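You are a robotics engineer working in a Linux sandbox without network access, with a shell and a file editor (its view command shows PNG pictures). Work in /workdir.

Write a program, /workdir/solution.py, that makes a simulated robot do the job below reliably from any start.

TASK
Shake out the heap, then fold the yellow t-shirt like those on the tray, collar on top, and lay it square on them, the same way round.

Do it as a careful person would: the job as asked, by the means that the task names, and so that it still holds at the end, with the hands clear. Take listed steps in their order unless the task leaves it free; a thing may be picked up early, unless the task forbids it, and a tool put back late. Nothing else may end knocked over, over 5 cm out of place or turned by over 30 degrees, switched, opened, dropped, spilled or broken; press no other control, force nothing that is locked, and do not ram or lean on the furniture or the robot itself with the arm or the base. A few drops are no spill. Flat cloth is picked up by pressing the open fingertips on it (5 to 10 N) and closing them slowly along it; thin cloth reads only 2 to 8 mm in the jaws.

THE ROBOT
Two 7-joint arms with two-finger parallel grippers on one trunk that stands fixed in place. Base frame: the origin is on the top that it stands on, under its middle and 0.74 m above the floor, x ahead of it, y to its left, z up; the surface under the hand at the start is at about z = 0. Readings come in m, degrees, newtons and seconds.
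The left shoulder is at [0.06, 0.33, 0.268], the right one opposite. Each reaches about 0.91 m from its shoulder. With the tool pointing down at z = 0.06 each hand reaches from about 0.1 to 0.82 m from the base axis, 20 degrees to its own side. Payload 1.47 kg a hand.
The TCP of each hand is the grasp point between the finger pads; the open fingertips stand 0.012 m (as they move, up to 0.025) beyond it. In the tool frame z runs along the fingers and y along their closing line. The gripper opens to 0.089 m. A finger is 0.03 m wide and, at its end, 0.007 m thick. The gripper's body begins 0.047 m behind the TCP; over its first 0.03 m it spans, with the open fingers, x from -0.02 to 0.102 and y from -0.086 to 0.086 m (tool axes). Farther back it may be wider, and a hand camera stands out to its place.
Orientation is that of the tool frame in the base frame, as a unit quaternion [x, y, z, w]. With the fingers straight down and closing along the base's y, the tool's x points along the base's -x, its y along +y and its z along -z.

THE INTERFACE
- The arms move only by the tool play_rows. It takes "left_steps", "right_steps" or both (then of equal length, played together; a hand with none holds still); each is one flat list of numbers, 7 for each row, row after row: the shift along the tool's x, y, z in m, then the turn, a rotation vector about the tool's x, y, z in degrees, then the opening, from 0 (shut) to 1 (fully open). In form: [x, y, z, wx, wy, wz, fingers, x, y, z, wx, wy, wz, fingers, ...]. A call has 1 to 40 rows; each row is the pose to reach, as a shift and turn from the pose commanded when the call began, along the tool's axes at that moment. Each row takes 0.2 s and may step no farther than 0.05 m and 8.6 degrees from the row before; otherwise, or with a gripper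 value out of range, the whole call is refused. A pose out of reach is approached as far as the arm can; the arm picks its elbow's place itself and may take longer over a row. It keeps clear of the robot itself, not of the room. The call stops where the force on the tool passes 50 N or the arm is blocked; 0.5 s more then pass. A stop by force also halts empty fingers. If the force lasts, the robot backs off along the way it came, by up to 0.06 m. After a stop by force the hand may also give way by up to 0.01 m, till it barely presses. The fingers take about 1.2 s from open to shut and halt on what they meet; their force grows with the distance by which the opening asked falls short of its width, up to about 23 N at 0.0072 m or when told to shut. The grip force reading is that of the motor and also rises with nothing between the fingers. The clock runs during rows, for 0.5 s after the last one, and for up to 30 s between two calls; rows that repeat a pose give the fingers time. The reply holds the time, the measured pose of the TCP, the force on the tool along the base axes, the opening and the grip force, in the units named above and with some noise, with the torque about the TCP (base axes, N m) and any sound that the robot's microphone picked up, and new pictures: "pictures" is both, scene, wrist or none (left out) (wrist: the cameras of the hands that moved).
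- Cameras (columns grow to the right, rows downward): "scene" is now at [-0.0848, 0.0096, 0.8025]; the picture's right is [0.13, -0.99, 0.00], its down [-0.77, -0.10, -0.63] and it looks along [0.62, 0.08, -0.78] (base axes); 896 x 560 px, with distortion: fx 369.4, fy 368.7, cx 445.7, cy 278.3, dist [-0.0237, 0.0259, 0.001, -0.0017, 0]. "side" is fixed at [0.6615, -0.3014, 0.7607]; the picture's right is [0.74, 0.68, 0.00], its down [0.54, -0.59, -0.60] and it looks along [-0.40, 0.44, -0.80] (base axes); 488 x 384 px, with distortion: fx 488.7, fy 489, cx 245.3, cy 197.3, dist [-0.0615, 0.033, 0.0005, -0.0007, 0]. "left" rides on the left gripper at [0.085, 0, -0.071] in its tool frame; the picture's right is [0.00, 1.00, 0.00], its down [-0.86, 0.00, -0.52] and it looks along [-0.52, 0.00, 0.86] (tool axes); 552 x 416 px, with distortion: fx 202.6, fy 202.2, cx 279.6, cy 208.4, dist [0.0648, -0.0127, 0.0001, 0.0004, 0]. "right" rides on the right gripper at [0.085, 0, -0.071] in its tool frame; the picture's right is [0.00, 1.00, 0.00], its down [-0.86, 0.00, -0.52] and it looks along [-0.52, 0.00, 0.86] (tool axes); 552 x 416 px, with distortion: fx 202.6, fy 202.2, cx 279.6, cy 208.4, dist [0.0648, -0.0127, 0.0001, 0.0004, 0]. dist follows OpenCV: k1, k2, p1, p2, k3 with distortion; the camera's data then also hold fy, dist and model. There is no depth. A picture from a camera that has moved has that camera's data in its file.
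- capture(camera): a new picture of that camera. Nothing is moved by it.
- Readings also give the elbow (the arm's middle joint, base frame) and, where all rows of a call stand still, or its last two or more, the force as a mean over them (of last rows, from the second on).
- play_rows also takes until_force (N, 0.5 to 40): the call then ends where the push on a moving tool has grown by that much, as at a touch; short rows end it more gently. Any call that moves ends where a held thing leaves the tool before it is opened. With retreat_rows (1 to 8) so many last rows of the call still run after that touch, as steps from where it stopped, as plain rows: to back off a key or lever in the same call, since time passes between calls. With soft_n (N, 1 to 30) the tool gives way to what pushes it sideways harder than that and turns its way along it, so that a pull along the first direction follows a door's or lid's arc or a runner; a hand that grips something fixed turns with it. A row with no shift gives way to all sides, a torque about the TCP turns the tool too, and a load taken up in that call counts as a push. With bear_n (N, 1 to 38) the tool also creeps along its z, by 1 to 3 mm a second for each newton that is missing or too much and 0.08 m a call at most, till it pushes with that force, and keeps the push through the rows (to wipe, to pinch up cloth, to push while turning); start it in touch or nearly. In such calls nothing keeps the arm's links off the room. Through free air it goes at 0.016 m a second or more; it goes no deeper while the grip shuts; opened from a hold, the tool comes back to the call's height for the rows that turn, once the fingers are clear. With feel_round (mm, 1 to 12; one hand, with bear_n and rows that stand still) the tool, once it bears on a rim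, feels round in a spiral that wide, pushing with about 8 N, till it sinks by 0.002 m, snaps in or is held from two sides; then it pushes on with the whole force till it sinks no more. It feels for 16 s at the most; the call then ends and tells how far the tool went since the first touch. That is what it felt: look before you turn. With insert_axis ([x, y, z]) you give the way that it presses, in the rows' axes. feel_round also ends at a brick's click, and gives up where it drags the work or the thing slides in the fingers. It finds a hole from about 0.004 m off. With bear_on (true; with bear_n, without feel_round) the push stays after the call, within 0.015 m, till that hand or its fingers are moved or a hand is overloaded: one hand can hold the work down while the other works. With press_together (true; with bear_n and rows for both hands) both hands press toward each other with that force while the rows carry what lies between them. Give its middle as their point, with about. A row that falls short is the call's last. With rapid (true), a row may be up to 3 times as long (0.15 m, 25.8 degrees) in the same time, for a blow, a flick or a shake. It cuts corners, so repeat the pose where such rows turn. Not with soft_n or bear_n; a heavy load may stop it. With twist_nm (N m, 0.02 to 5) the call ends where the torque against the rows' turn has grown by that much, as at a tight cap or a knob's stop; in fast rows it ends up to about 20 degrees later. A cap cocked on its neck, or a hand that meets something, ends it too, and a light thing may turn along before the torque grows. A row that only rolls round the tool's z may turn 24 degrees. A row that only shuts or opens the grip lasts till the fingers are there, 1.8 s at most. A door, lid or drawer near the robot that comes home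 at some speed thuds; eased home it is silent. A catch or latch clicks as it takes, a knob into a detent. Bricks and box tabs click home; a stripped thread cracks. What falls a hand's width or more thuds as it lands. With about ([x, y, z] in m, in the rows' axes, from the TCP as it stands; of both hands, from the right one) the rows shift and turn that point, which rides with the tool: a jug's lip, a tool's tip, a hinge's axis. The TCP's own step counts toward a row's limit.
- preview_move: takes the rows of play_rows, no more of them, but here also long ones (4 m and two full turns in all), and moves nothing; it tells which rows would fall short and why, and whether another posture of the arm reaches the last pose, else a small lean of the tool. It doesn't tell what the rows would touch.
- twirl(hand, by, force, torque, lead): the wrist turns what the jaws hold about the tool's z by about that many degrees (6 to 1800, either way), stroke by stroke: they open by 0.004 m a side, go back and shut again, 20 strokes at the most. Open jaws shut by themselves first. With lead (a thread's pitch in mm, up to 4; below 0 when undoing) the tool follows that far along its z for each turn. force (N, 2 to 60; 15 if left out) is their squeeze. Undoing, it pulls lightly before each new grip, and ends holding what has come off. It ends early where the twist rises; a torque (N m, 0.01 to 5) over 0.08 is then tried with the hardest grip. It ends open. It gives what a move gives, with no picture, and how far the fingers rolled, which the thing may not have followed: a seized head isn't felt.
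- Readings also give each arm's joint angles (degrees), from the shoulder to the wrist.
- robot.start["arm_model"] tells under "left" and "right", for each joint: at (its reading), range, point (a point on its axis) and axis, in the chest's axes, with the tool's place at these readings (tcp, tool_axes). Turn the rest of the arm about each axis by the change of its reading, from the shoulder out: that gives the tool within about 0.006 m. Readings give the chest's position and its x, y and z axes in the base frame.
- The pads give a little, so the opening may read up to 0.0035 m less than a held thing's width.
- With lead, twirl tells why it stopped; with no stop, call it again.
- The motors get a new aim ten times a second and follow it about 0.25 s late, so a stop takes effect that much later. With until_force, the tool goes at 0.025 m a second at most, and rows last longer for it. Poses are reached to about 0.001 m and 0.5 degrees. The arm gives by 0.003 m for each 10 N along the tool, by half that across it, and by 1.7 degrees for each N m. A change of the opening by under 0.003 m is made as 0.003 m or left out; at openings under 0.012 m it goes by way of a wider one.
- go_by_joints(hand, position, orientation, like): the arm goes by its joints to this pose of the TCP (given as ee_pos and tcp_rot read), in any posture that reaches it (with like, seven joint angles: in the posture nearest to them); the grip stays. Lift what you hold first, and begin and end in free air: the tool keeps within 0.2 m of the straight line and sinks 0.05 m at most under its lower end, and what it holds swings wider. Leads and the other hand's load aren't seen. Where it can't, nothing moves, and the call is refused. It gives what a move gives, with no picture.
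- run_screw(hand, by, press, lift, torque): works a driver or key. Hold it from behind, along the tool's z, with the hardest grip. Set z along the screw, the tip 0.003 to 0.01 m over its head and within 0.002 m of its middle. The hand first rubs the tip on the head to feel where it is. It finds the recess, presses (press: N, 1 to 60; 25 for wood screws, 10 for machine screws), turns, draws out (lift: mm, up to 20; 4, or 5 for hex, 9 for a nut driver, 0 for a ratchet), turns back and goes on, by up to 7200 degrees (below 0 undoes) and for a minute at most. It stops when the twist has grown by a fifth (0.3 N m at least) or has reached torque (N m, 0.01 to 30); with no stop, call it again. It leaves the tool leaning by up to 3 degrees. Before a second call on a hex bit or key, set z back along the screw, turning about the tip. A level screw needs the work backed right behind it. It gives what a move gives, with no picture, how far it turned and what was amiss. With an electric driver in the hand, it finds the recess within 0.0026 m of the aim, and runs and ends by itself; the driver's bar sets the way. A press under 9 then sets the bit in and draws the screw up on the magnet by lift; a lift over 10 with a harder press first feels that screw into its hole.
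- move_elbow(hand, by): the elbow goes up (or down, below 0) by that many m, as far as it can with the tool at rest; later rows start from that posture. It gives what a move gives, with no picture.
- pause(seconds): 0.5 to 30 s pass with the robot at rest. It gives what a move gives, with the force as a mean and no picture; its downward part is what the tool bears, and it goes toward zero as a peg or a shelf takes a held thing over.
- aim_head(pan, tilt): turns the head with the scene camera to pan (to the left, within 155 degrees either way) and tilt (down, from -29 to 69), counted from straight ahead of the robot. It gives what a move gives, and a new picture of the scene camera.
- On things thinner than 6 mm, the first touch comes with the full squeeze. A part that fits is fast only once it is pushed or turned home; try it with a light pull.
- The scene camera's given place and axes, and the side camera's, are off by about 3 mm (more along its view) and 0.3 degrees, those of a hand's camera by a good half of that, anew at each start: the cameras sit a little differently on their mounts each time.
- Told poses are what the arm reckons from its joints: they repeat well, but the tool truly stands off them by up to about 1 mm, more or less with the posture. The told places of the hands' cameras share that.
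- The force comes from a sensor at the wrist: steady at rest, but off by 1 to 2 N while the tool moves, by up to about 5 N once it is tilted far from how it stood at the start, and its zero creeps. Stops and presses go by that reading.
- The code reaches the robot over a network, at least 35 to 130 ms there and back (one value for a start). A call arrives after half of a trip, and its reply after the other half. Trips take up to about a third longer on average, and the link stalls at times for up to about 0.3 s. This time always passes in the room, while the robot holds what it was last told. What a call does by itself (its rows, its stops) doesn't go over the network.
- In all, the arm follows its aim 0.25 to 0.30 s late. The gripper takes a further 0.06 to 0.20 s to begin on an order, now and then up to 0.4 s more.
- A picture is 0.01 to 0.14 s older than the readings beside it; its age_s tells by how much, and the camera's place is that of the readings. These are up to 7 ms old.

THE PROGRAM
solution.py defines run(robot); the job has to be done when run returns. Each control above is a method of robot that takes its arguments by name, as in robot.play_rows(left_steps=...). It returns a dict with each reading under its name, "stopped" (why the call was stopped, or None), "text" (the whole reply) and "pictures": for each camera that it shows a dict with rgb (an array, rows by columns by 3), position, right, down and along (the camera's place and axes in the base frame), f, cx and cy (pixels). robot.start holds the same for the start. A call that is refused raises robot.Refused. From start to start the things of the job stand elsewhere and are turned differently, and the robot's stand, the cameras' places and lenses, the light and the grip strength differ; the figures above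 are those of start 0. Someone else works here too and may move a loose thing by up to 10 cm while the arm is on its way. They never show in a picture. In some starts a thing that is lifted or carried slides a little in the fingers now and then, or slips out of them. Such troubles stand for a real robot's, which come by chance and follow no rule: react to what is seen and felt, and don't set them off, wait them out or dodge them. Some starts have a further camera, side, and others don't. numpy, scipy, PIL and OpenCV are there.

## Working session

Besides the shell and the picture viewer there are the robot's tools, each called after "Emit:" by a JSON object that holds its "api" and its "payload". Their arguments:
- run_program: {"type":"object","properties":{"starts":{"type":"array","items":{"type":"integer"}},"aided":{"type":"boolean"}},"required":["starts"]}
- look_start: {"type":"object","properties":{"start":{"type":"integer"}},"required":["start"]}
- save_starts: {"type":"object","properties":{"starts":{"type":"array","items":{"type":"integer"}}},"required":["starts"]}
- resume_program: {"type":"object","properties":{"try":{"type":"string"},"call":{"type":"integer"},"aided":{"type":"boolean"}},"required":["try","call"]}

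Start 0 reads:
t: 0.0
left_ee_pos: [0.4092, 0.2155, 0.2767]
left_tcp_rot: [0.0, 1.0, 0.0, 0.0]
left_force: [0.0, 0.0, 0.0]
left_ft_torque: [0.0, 0.0, 0.0]
left_gripper_width: 0.0887
left_gripper_force: 0.1
left_joint angles: [70.9, -31.0, -43.1, 129.1, -21.3, 75.6, -142.3]
left_elbow: [0.0549, 0.4531, 0.5389]
right_ee_pos: [0.3622, -0.1484, 0.3506]
right_tcp_rot: [0.0, 1.0, 0.0, 0.0]
right_force: [0.0, 0.0, 0.0]
right_ft_torque: [0.0, 0.0, 0.0]
right_gripper_width: 0.0887
right_gripper_force: 0.0
right_joint angles: [61.4, -26.9, -23.1, 120.1, -10.3, 85.0, -138.6]
right_elbow: [0.0349, -0.418, 0.5509]
chest position: [-0.0, 0.0002, 0.268]
chest axes: [[1.0, 0.0, 0.0], [0.0, 1.0, 0.0], [0.0, 0.0, 1.0]]
head pan, tilt: [7.3, 51.3]
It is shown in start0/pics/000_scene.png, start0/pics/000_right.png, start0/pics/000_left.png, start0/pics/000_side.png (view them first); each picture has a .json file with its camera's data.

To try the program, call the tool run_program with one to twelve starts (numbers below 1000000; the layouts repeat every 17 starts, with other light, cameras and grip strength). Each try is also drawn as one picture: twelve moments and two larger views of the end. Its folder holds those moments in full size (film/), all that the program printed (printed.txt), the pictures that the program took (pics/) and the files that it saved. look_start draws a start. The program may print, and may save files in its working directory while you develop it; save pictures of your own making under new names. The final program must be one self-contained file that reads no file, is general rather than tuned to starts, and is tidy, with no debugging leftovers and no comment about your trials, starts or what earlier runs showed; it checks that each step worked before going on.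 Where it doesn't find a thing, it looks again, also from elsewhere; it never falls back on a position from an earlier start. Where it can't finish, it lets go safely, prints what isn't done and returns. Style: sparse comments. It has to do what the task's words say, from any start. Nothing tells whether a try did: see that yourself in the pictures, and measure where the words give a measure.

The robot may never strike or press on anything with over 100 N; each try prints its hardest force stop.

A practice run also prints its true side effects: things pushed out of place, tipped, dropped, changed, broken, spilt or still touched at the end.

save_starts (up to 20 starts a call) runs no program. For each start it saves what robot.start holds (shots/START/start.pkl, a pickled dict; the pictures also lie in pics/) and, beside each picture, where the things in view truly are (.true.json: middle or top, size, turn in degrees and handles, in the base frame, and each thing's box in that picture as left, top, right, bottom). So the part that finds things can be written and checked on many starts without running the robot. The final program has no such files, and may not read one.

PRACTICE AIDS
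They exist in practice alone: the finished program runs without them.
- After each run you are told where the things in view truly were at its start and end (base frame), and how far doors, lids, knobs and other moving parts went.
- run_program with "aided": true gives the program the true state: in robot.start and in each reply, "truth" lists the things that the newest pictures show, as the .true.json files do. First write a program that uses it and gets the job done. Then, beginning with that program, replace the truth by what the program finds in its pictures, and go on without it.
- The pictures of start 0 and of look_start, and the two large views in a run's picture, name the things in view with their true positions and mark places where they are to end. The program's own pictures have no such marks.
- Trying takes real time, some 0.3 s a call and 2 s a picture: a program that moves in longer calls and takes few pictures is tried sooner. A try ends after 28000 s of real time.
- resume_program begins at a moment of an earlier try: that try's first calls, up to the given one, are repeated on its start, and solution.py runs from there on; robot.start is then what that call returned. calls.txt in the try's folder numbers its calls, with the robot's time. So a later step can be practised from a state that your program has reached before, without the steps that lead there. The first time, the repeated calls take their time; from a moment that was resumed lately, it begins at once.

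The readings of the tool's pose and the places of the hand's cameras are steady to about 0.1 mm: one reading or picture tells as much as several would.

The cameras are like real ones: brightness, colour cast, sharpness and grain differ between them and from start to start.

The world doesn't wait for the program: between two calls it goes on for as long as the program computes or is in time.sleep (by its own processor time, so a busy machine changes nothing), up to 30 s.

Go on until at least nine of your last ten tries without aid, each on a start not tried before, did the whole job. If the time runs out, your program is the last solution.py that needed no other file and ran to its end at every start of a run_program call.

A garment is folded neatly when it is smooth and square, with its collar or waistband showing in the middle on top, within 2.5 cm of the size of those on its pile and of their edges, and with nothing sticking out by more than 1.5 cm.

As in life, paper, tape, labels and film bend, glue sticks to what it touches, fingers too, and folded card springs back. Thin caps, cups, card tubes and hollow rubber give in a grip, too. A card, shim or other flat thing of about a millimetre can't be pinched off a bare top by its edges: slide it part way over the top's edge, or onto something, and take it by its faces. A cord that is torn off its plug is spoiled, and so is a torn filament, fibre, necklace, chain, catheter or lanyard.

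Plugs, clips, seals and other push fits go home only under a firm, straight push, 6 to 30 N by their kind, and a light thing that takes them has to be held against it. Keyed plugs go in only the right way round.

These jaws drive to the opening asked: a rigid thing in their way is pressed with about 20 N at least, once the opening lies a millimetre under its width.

```bash
cd /workdir; ls -laR . | head -50; cat start0/pics/*.json | head -150; nproc; free -g; python3 -V; pip list 2>/dev/null
```

```text
.:
total 16
drwxr-xr-x  4 agent agent 4096 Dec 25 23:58 .
drwxr-xr-x 22 root  root  4096 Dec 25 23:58 ..
drwxr-xr-x  2 agent agent 4096 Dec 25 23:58 pics
drwxr-xr-x  3 agent agent 4096 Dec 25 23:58 start0

./pics:
total 8
drwxr-xr-x 2 agent agent 4096 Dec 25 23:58 .
drwxr-xr-x 4 agent agent 4096 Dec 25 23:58 ..

./start0:
total 12
drwxr-xr-x 3 agent agent 4096 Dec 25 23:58 .
drwxr-xr-x 4 agent agent 4096 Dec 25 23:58 ..
drwxr-xr-x 2 agent agent 4096 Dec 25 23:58 pics

./start0/pics:
total 1460
drwxr-xr-x 2 agent agent   4096 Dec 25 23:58 .
drwxr-xr-x 3 agent agent   4096 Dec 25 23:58 ..
-rw-r--r-- 1 agent agent    274 Jan  1  1970 000_left.json
-rw-r--r-- 1 agent agent 250737 Jan  1  1970 000_left.png
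-rw-r--r-- 1 agent agent    276 Jan  1  1970 000_right.json
-rw-r--r-- 1 agent agent 301669 Jan  1  1970 000_right.png
-rw-r--r-- 1 agent agent    274 Jan  1  1970 000_scene.json
-rw-r--r-- 1 agent agent 635690 Jan  1  1970 000_scene.png
-rw-r--r-- 1 agent agent    276 Jan  1  1970 000_side.json
-rw-r--r-- 1 agent agent 272491 Jan  1  1970 000_side.png
{"position": [0.3244, 0.2147, 0.3476], "right": [0.0001, 1.0, -0.0003], "down": [0.8557, 0.0001, 0.5176], "along": [0.5176, -0.0003, -0.8557], "f": 202.6, "cx": 279.6, "cy": 208.4, "fy": 202.2, "dist": [0.0648, -0.0127, 0.0001, 0.0004, 0], "model": "radial", "age_s": 0.033}{"position": [0.2762, -0.1482, 0.4213], "right": [-0.0001, 1.0, -0.0005], "down": [0.8552, 0.0003, 0.5184], "along": [0.5184, -0.0004, -0.8552], "f": 202.6, "cx": 279.6, "cy": 208.4, "fy": 202.2, "dist": [0.0648, -0.0127, 0.0001, 0.0004, 0], "model": "radial", "age_s": 0.039}{"position": [-0.0848, 0.0096, 0.8025], "right": [0.127, -0.9919, 0.0], "down": [-0.7737, -0.0991, -0.6258], "along": [0.6207, 0.0795, -0.78], "f": 369.4, "cx": 445.7, "cy": 278.3, "fy": 368.7, "dist": [-0.0237, 0.0259, 0.001, -0.0017, 0], "model": "radial", "age_s": 0.029}{"position": [0.6615, -0.3014, 0.7607], "right": [0.7373, 0.6756, 0.0], "down": [0.5419, -0.5914, -0.5971], "along": [-0.4034, 0.4402, -0.8022], "f": 488.7, "cx": 245.3, "cy": 197.3, "fy": 489.0, "dist": [-0.0615, 0.033, 0.0005, -0.0007, 0], "model": "radial", "age_s": 0.125}2
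               total        used        free      shared  buff/cache   available
Mem:               3           0           3           0           0           3
Swap:              0           0           0
Python 3.13.15
```

View /workdir/start0/pics/000_scene.png

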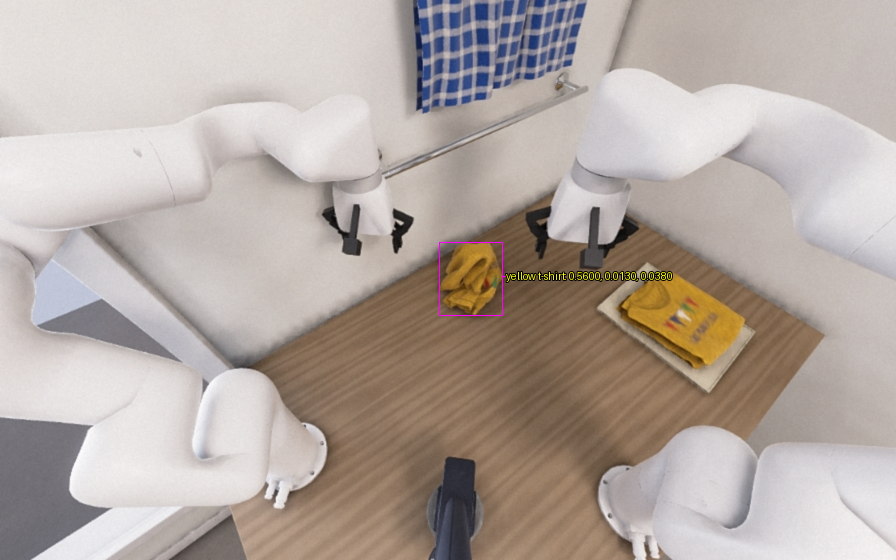

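View /workdir/start0/pics/000_right.png

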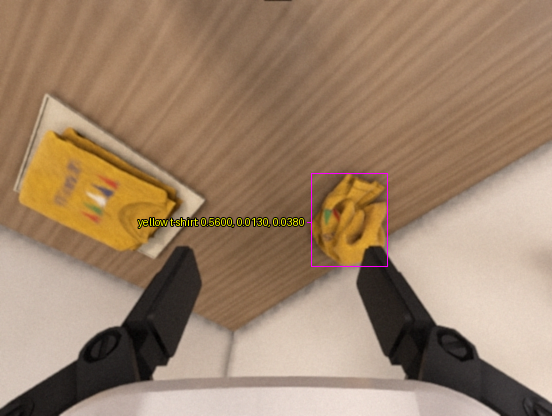

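View /workdir/start0/pics/000_left.png

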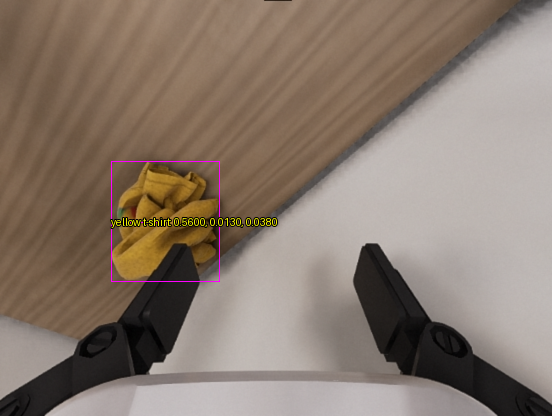

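View /workdir/start0/pics/000_side.png

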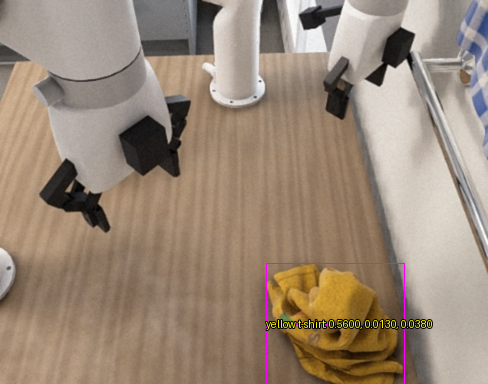

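Emit:
{"api": "save_starts", "payload": {"starts": [0,1,2,3,4,5,6,7,8,9,10,11,12,13,14,15,16]}}

```text
shots/0: start.pkl, pics/000_scene.true.json, pics/000_right.true.json, pics/000_left.true.json, pics/000_side.true.json
shots/1: start.pkl, pics/000_scene.true.json, pics/000_right.true.json, pics/000_left.true.json, pics/000_side.true.json
shots/2: start.pkl, pics/000_scene.true.json, pics/000_right.true.json, pics/000_left.true.json, pics/000_side.true.json
shots/3: start.pkl, pics/000_scene.true.json, pics/000_right.true.json, pics/000_left.true.json, pics/000_side.true.json
shots/4: start.pkl, pics/000_scene.true.json, pics/000_right.true.json, pics/000_left.true.json, pics/000_side.true.json
shots/5: start.pkl, pics/000_scene.true.json, pics/000_right.true.json, pics/000_left.true.json, pics/000_side.true.json
shots/6: start.pkl, pics/000_scene.true.json, pics/000_right.true.json, pics/000_left.true.json, pics/000_side.true.json
shots/7: start.pkl, pics/000_scene.true.json, pics/000_right.true.json, pics/000_left.true.json, pics/000_side.true.json
shots/8: start.pkl, pics/000_scene.true.json, pics/000_right.true.json, pics/000_left.true.json, pics/000_side.true.json
shots/9: start.pkl, pics/000_scene.true.json, pics/000_right.true.json, pics/000_left.true.json, pics/000_side.true.json
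shots/10: start.pkl, pics/000_scene.true.json, pics/000_right.true.json, pics/000_left.true.json, pics/000_side.true.json
shots/11: start.pkl, pics/000_scene.true.json, pics/000_right.true.json, pics/000_left.true.json, pics/000_side.true.json
shots/12: start.pkl, pics/000_scene.true.json, pics/000_right.true.json, pics/000_left.true.json, pics/000_side.true.json
shots/13: start.pkl, pics/000_scene.true.json, pics/000_right.true.json, pics/000_left.true.json, pics/000_side.true.json
shots/14: start.pkl, pics/000_scene.true.json, pics/000_right.true.json, pics/000_left.true.json, pics/000_side.true.json
shots/15: start.pkl, pics/000_scene.true.json, pics/000_right.true.json, pics/000_left.true.json, pics/000_side.true.json
shots/16: start.pkl, pics/000_scene.true.json, pics/000_right.true.json, pics/000_left.true.json, pics/000_side.true.json
```

```bash
cd /workdir; python3 -c "
import numpy, scipy, cv2, PIL; print(numpy.__version__, scipy.__version__, cv2.__version__, PIL.__version__)"; python3 -c "help('modules')" 2>/dev/null | head -100; which gcc g++ cc clang
```

```text
2.3.5 1.16.1 4.12.0 12.3.0

Please wait a moment while I gather a list of all available modules...

OpenGL              _stat               fcntl               readline
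PIL                 _statistics         filecmp             reprlib
__future__          _string             fileinput           resource
__hello__           _strptime           fnmatch             rlcompleter
__phello__          _struct             fractions           robot_link
_abc                _suggestions        fsspec              runpy
_aix_support        _symtable           ftplib              sched
_android_support    _sysconfig          functools           scipy
_apple_support      _sysconfigdata__linux_x86_64-linux-gnu gc                  secrets
_ast                _testbuffer         genericpath         select
_asyncio            _testcapi           getopt              selectors
_bisect             _testclinic         getpass             shelve
_blake2             _testclinic_limited gettext             shlex
_bz2                _testexternalinspection glfw                shutil
_codecs             _testimportmultiple glob                signal
_codecs_cn          _testinternalcapi   graphlib            site
_codecs_hk          _testlimitedcapi    grp                 smtplib
_codecs_iso2022     _testmultiphase     gzip                socket
_codecs_jp          _testsinglephase    hashlib             socketserver
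_codecs_kr          _thread             heapq               sqlite3
_codecs_tw          _threading_local    hmac                sre_compile
_collections        _tokenize           html                sre_constants
_collections_abc    _tracemalloc        http                sre_parse
_colorize           _typing             idlelib             ssl
_compat_pickle      _uuid               imaplib             stat
_compression        _warnings           importlib           statistics
_contextvars        _weakref            importlib_resources string
_csv                _weakrefset         inspect             stringprep
_ctypes             _xxtestfuzz         io                  struct
_ctypes_test        _zoneinfo           ipaddress           subprocess
_curses             abc                 itertools           symtable
_curses_panel       absl                json                sys
_datetime           antigravity         keyword             sysconfig
_dbm                argparse            linecache           syslog
_decimal            array               locale              tabnanny
_elementtree        ast                 logging             tarfile
_functools          asyncio             lzma                tempfile
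_gdbm               atexit              mailbox             termios
_hashlib            base64              marshal             test
_heapq              bdb                 math                textwrap
_imp                binascii            mimetypes           this
_interpchannels     bisect              mmap                threading
_interpqueues       builtins            modulefinder        time
_interpreters       bz2                 mujoco              timeit
_io                 cProfile            multiprocessing     tkinter
_ios_support        calendar            netrc               token
_json               cmath               ntpath              tokenize
_locale             cmd                 nturl2path          tomllib
_lsprof             code                numbers             trace
_lzma               codecs              numpy               traceback
_markupbase         codeop              opcode              tracemalloc
_md5                collections         operator            tty
_multibytecodec     colorsys            optparse            turtle
_multiprocessing    compileall          os                  turtledemo
_opcode             concurrent          pathlib             types
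_opcode_metadata    configparser        pdb                 typing
_operator           contextlib          pickle              typing_extensions
_osx_support        contextvars         pickletools         unicodedata
_pickle             copy                pkgutil             unittest
_posixshmem         copyreg             platform            urllib
_posixsubprocess    csv                 plistlib            uuid
_py_abc             ctypes              poplib              venv
_pydatetime         curses              posix               warnings
_pydecimal          cv2                 posixpath           wave
_pyio               dataclasses         pprint              weakref
_pylong             datetime            profile             webbrowser
_pyrepl             dbm                 pstats              wsgiref
_queue              decimal             pty                 xml
_random             difflib             pwd                 xmlrpc
_sha1               dis                 py_compile          xxlimited
_sha2               doctest             pyclbr              xxlimited_35
_sha3               email               pydoc               xxsubtype
_signal             encodings           pydoc_data          zipapp
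_sitebuiltins       ensurepip           pyexpat             zipfile
_socket             enum                queue               zipimport
_sqlite3            errno               quopri              zipp
_sre                etils               random              zlib
_ssl                faulthandler        re                  zoneinfo

Enter any module name to get more help.  Or, type "modules spam" to search
for modules whose name or summary contain the string "spam".
which: no gcc in (/usr/local/sbin:/usr/local/bin:/usr/sbin:/usr/bin:/sbin:/bin)
which: no g++ in (/usr/local/sbin:/usr/local/bin:/usr/sbin:/usr/bin:/sbin:/bin)
which: no cc in (/usr/local/sbin:/usr/local/bin:/usr/sbin:/usr/bin:/sbin:/bin)
which: no clang in (/usr/local/sbin:/usr/local/bin:/usr/sbin:/usr/bin:/sbin:/bin)
```

```bash
cd /workdir; ls shots/0 shots/0/pics; for i in 0 1 2; do cat shots/$i/pics/000_scene.true.json; echo; done; python3 -c "
import pickle
d=pickle.load(open('shots/0/start.pkl','rb'))
for k,v in d.items():
    if k=='pictures':
        for c,p in v.items(): print(c,{a:(b.shape if a=='rgb' else b) for a,b in p.items()})
    else: print(k,v)
"
python3 - <<'E'
import pickle,numpy as np,cv2
ims=[]
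for i in range(17):
    d=pickle.load(open(f'/workdir/shots/{i}/start.pkl','rb'))
    im=d['pictures']['scene']['rgb'][:,:,::-1].copy()
    cv2.putText(im,str(i),(10,40),0,1.3,(0,0,255),3)
    ims.append(im)
    print(i,im.shape,list(d['pictures']))
ims.append(np.zeros_like(ims[0]))
for k in range(3):
    s=ims[6*k:6*k+6]
    cv2.imwrite(f'/workdir/pics/m{k}.png',np.vstack([np.hstack(s[2*j:2*j+2]) for j in range(3)]))
E
```

```text
shots/0:
pics
start.pkl

shots/0/pics:
000_left.json
000_left.png
000_left.true.json
000_right.json
000_right.png
000_right.true.json
000_scene.json
000_scene.png
000_scene.true.json
000_side.json
000_side.png
000_side.true.json
{"time_s": 0.0, "things": [{"name": "yellow t-shirt", "centre": [0.56, 0.013, 0.038], "corners": [[0.438, -0.003, 0.009], [0.644, -0.041, 0.007], [0.684, 0.031, 0.007], [0.471, 0.084, 0.009]], "top_z": 0.135, "own_corners": [[0.63, 0.061, 0.002], [0.575, -0.01, 0.002], [0.48, 0.076, 0.001], [0.653, -0.003, 0.001]], "lies_open": 0.17, "neck": [0.454, -0.002, 0.001], "box": [439, 242, 502, 315]}]}
{"time_s": 0.0, "things": [{"name": "yellow t-shirt", "centre": [0.571, -0.273, 0.038], "corners": [[0.488, -0.182, 0.009], [0.575, -0.373, 0.007], [0.657, -0.364, 0.007], [0.578, -0.16, 0.009]], "top_z": 0.135, "own_corners": [[0.651, -0.302, 0.002], [0.561, -0.299, 0.002], [0.576, -0.172, 0.001], [0.611, -0.359, 0.001]], "lies_open": 0.17, "neck": [0.497, -0.195, 0.001], "box": [408, 249, 481, 319]}, {"name": "folded yellow t-shirt", "centre": [0.137, -0.548, 0.039], "size": [0.215, 0.244, 0.021], "yaw": -87.0, "tilt": 0, "foot_top_z": [0.029, 0.049], "box": [571, 337, 665, 446]}, {"name": "folded yellow t-shirt", "centre": [0.147, -0.541, 0.018], "size": [0.215, 0.244, 0.021], "yaw": -89.0, "tilt": 0, "foot_top_z": [0.006,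 0.03], "box": [566, 343, 615, 381]}]}
{"time_s": 0.0, "things": [{"name": "yellow t-shirt", "centre": [0.532, -0.021, 0.038], "corners": [[0.422, -0.077, 0.009], [0.629, -0.044, 0.007], [0.643, 0.038, 0.007], [0.424, 0.016, 0.009]], "top_z": 0.135, "own_corners": [[0.581, 0.048, 0.002], [0.554, -0.038, 0.002], [0.436, 0.011, 0.001], [0.625, -0.005, 0.001]], "lies_open": 0.17, "neck": [0.437, -0.071, 0.001], "box": [374, 227, 453, 320]}, {"name": "folded yellow t-shirt", "centre": [0.352, -0.426, 0.039], "size": [0.215, 0.244, 0.021], "yaw": -57.0, "tilt": 0, "foot_top_z": [0.029, 0.049], "box": [549, 263, 695, 380]}, {"name": "folded yellow t-shirt", "centre": [0.36, -0.421, 0.018], "size": [0.215, 0.244, 0.021], "yaw": -60.0, "tilt": 0, "foot_top_z": [0.006, 0.03], "box": [543, 274, 637, 384]}, {"name": "tea towel", "centre": [0.695, -0.011, 0.635], "corners": [[0.541, 0.127, 0.675], [0.826, -0.162, 0.6], [0.857, -0.151, 0.663], [0.561, 0.144, 0.475]], "top_z": 0.798, "own_corners": [[0.85, -0.156, 0.483], [0.561, 0.144, 0.475], [0.543, 0.128, 0.481], [0.822, -0.162, 0.47]], "lies_open": 0.06, "box": [263, -4, 453, 74]}]}
stopped None
text t: 0.0
left_ee_pos: [0.4092, 0.2155, 0.2767]
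left_tcp_rot: [0.0, 1.0, 0.0, 0.0]
left_force: [0.0, 0.0, 0.0]
left_ft_torque: [0.0, 0.0, 0.0]
left_gripper_width: 0.0887
left_gripper_force: 0.1
left_joint angles: [70.9, -31.0, -43.1, 129.1, -21.3, 75.6, -142.3]
left_elbow: [0.0549, 0.4531, 0.5389]
right_ee_pos: [0.3622, -0.1484, 0.3506]
right_tcp_rot: [0.0, 1.0, 0.0, 0.0]
right_force: [0.0, 0.0, 0.0]
right_ft_torque: [0.0, 0.0, 0.0]
right_gripper_width: 0.0887
right_gripper_force: 0.0
right_joint angles: [61.4, -26.9, -23.1, 120.1, -10.3, 85.0, -138.6]
right_elbow: [0.0349, -0.418, 0.5509]
chest position: [-0.0, 0.0002, 0.268]
chest axes: [[1.0, 0.0, 0.0], [0.0, 1.0, 0.0], [0.0, 0.0, 1.0]]
head pan, tilt: [7.3, 51.3]
t 0.0
left_ee_pos [0.4092, 0.2155, 0.2767]
left_tcp_rot [0.0, 1.0, 0.0, 0.0]
left_force [0.0, 0.0, 0.0]
left_ft_torque [0.0, 0.0, 0.0]
left_gripper_width 0.0887
left_gripper_force 0.1
left_joint angles [70.9, -31.0, -43.1, 129.1, -21.3, 75.6, -142.3]
left_elbow [0.0549, 0.4531, 0.5389]
right_ee_pos [0.3622, -0.1484, 0.3506]
right_tcp_rot [0.0, 1.0, 0.0, 0.0]
right_force [0.0, 0.0, 0.0]
right_ft_torque [0.0, 0.0, 0.0]
right_gripper_width 0.0887
right_gripper_force 0.0
right_joint angles [61.4, -26.9, -23.1, 120.1, -10.3, 85.0, -138.6]
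right_elbow [0.0349, -0.418, 0.5509]
chest position [-0.0, 0.0002, 0.268]
chest axes [[1.0, 0.0, 0.0], [0.0, 1.0, 0.0], [0.0, 0.0, 1.0]]
head pan, tilt [7.3, 51.3]
scene {'position': array([-0.0848,  0.0096,  0.8025]), 'right': array([ 0.127 , -0.9919,  0.    ]), 'down': array([-0.7737, -0.0991, -0.6258]), 'along': array([ 0.6207,  0.0795, -0.78  ]), 'f': 369.4, 'cx': 445.7, 'cy': 278.3, 'fy': 368.7, 'dist': array([-0.0237,  0.0259,  0.001 , -0.0017,  0.    ]), 'model': 'radial', 'age_s': 0.029, 'rgb': (560, 896, 3)}
right {'position': array([ 0.2762, -0.1482,  0.4213]), 'right': array([-1.e-04,  1.e+00, -5.e-04]), 'down': array([8.552e-01, 3.000e-04, 5.184e-01]), 'along': array([ 5.184e-01, -4.000e-04, -8.552e-01]), 'f': 202.6, 'cx': 279.6, 'cy': 208.4, 'fy': 202.2, 'dist': array([ 0.0648, -0.0127,  0.0001,  0.0004,  0.    ]), 'model': 'radial', 'age_s': 0.039, 'rgb': (416, 552, 3)}
left {'position': array([0.3244, 0.2147, 0.3476]), 'right': array([ 1.e-04,  1.e+00, -3.e-04]), 'down': array([8.557e-01, 1.000e-04, 5.176e-01]), 'along': array([ 5.176e-01, -3.000e-04, -8.557e-01]), 'f': 202.6, 'cx': 279.6, 'cy': 208.4, 'fy': 202.2, 'dist': array([ 0.0648, -0.0127,  0.0001,  0.0004,  0.    ]), 'model': 'radial', 'age_s': 0.033, 'rgb': (416, 552, 3)}
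side {'position': array([ 0.6615, -0.3014,  0.7607]), 'right': array([0.7373, 0.6756, 0.    ]), 'down': array([ 0.5419, -0.5914, -0.5971]), 'along': array([-0.4034,  0.4402, -0.8022]), 'f': 488.7, 'cx': 245.3, 'cy': 197.3, 'fy': 489.0, 'dist': array([-0.0615,  0.033 ,  0.0005, -0.0007,  0.    ]), 'model': 'radial', 'age_s': 0.125, 'rgb': (384, 488, 3)}
arm_model {'left': {'at': [70.88, -31.0, -43.13, 129.1, -21.31, 75.61, -142.33], 'range': [[-175.0, 175.0], [-116.0, 118.0], [-175.0, 175.0], [-3.0, 181.0], [-175.0, 175.0], [-95.0, 178.0], [-175.0, 175.0]], 'point': [[0.06, 0.33, 0.0], [0.06, 0.33, 0.0], [0.0106, 0.4726, 0.2512], [0.0553, 0.4533, 0.2709], [0.3493, 0.2619, 0.2556], [0.3493, 0.2619, 0.2556], [0.4094, 0.2155, 0.1586]], 'axis': [[0.0, 0.0, -1.0], [0.9448, 0.3275, 0.0], [0.1687, -0.4866, -0.8572], [0.4976, 0.7927, -0.3521], [-0.7667, 0.5918, 0.2489], [0.611, 0.7916, -0.0001], [0.0005, -0.0002, 1.0]], 'slides': [False, False, False, False, False, False, False], 'tcp': [0.4093, 0.2155, 0.0088], 'tool_axes': [[-1.0, -0.0001, 0.0005], [-0.0001, 1.0, 0.0002], [-0.0005, 0.0002, -1.0]]}, 'right': {'at': [61.36, -26.89, -23.12, 120.06, -10.28, 84.99, -138.61], 'range': [[-175.0, 175.0], [-116.0, 118.0], [-175.0, 175.0], [-3.0, 181.0], [-175.0, 175.0], [-95.0, 178.0], [-175.0, 175.0]], 'point': [[0.06, -0.33, 0.0], [0.06, -0.33, 0.0], [-0.0035, -0.4463, 0.2613], [0.0352, -0.4184, 0.2832], [0.3052, -0.1987, 0.3294], [0.3052, -0.1987, 0.3294], [0.3622, -0.1484, 0.2325]], 'axis': [[0.0, 0.0, 1.0], [-0.8776, 0.4794, 0.0], [-0.2168, -0.397, 0.8918], [-0.6393, 0.7482, 0.1776], [0.7472, 0.659, -0.0867], [-0.6615, 0.75, -0.0002], [0.0005, 0.0002, -1.0]], 'slides': [False, False, False, False, False, False, False], 'tcp': [0.3623, -0.1484, 0.0827], 'tool_axes': [[-1.0, -0.0004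, -0.0005], [-0.0004, 1.0, 0.0002], [0.0005, 0.0002, -1.0]]}}
0 (560, 896, 3) ['scene', 'right', 'left', 'side']
1 (560, 896, 3) ['scene', 'right', 'left', 'side']
2 (560, 896, 3) ['scene', 'right', 'left', 'side']
3 (560, 896, 3) ['scene', 'right', 'left', 'side']
4 (560, 896, 3) ['scene', 'right', 'left', 'side']
5 (560, 896, 3) ['scene', 'right', 'left', 'side']
6 (560, 896, 3) ['scene', 'right', 'left', 'side']
7 (560, 896, 3) ['scene', 'right', 'left', 'side']
8 (560, 896, 3) ['scene', 'right', 'left', 'side']
9 (560, 896, 3) ['scene', 'right', 'left', 'side']
10 (560, 896, 3) ['scene', 'right', 'left', 'side']
11 (560, 896, 3) ['scene', 'right', 'left', 'side']
12 (560, 896, 3) ['scene', 'right', 'left', 'side']
13 (560, 896, 3) ['scene', 'right', 'left', 'side']
14 (560, 896, 3) ['scene', 'right', 'left', 'side']
15 (560, 896, 3) ['scene', 'right', 'left', 'side']
16 (560, 896, 3) ['scene', 'right', 'left', 'side']
```

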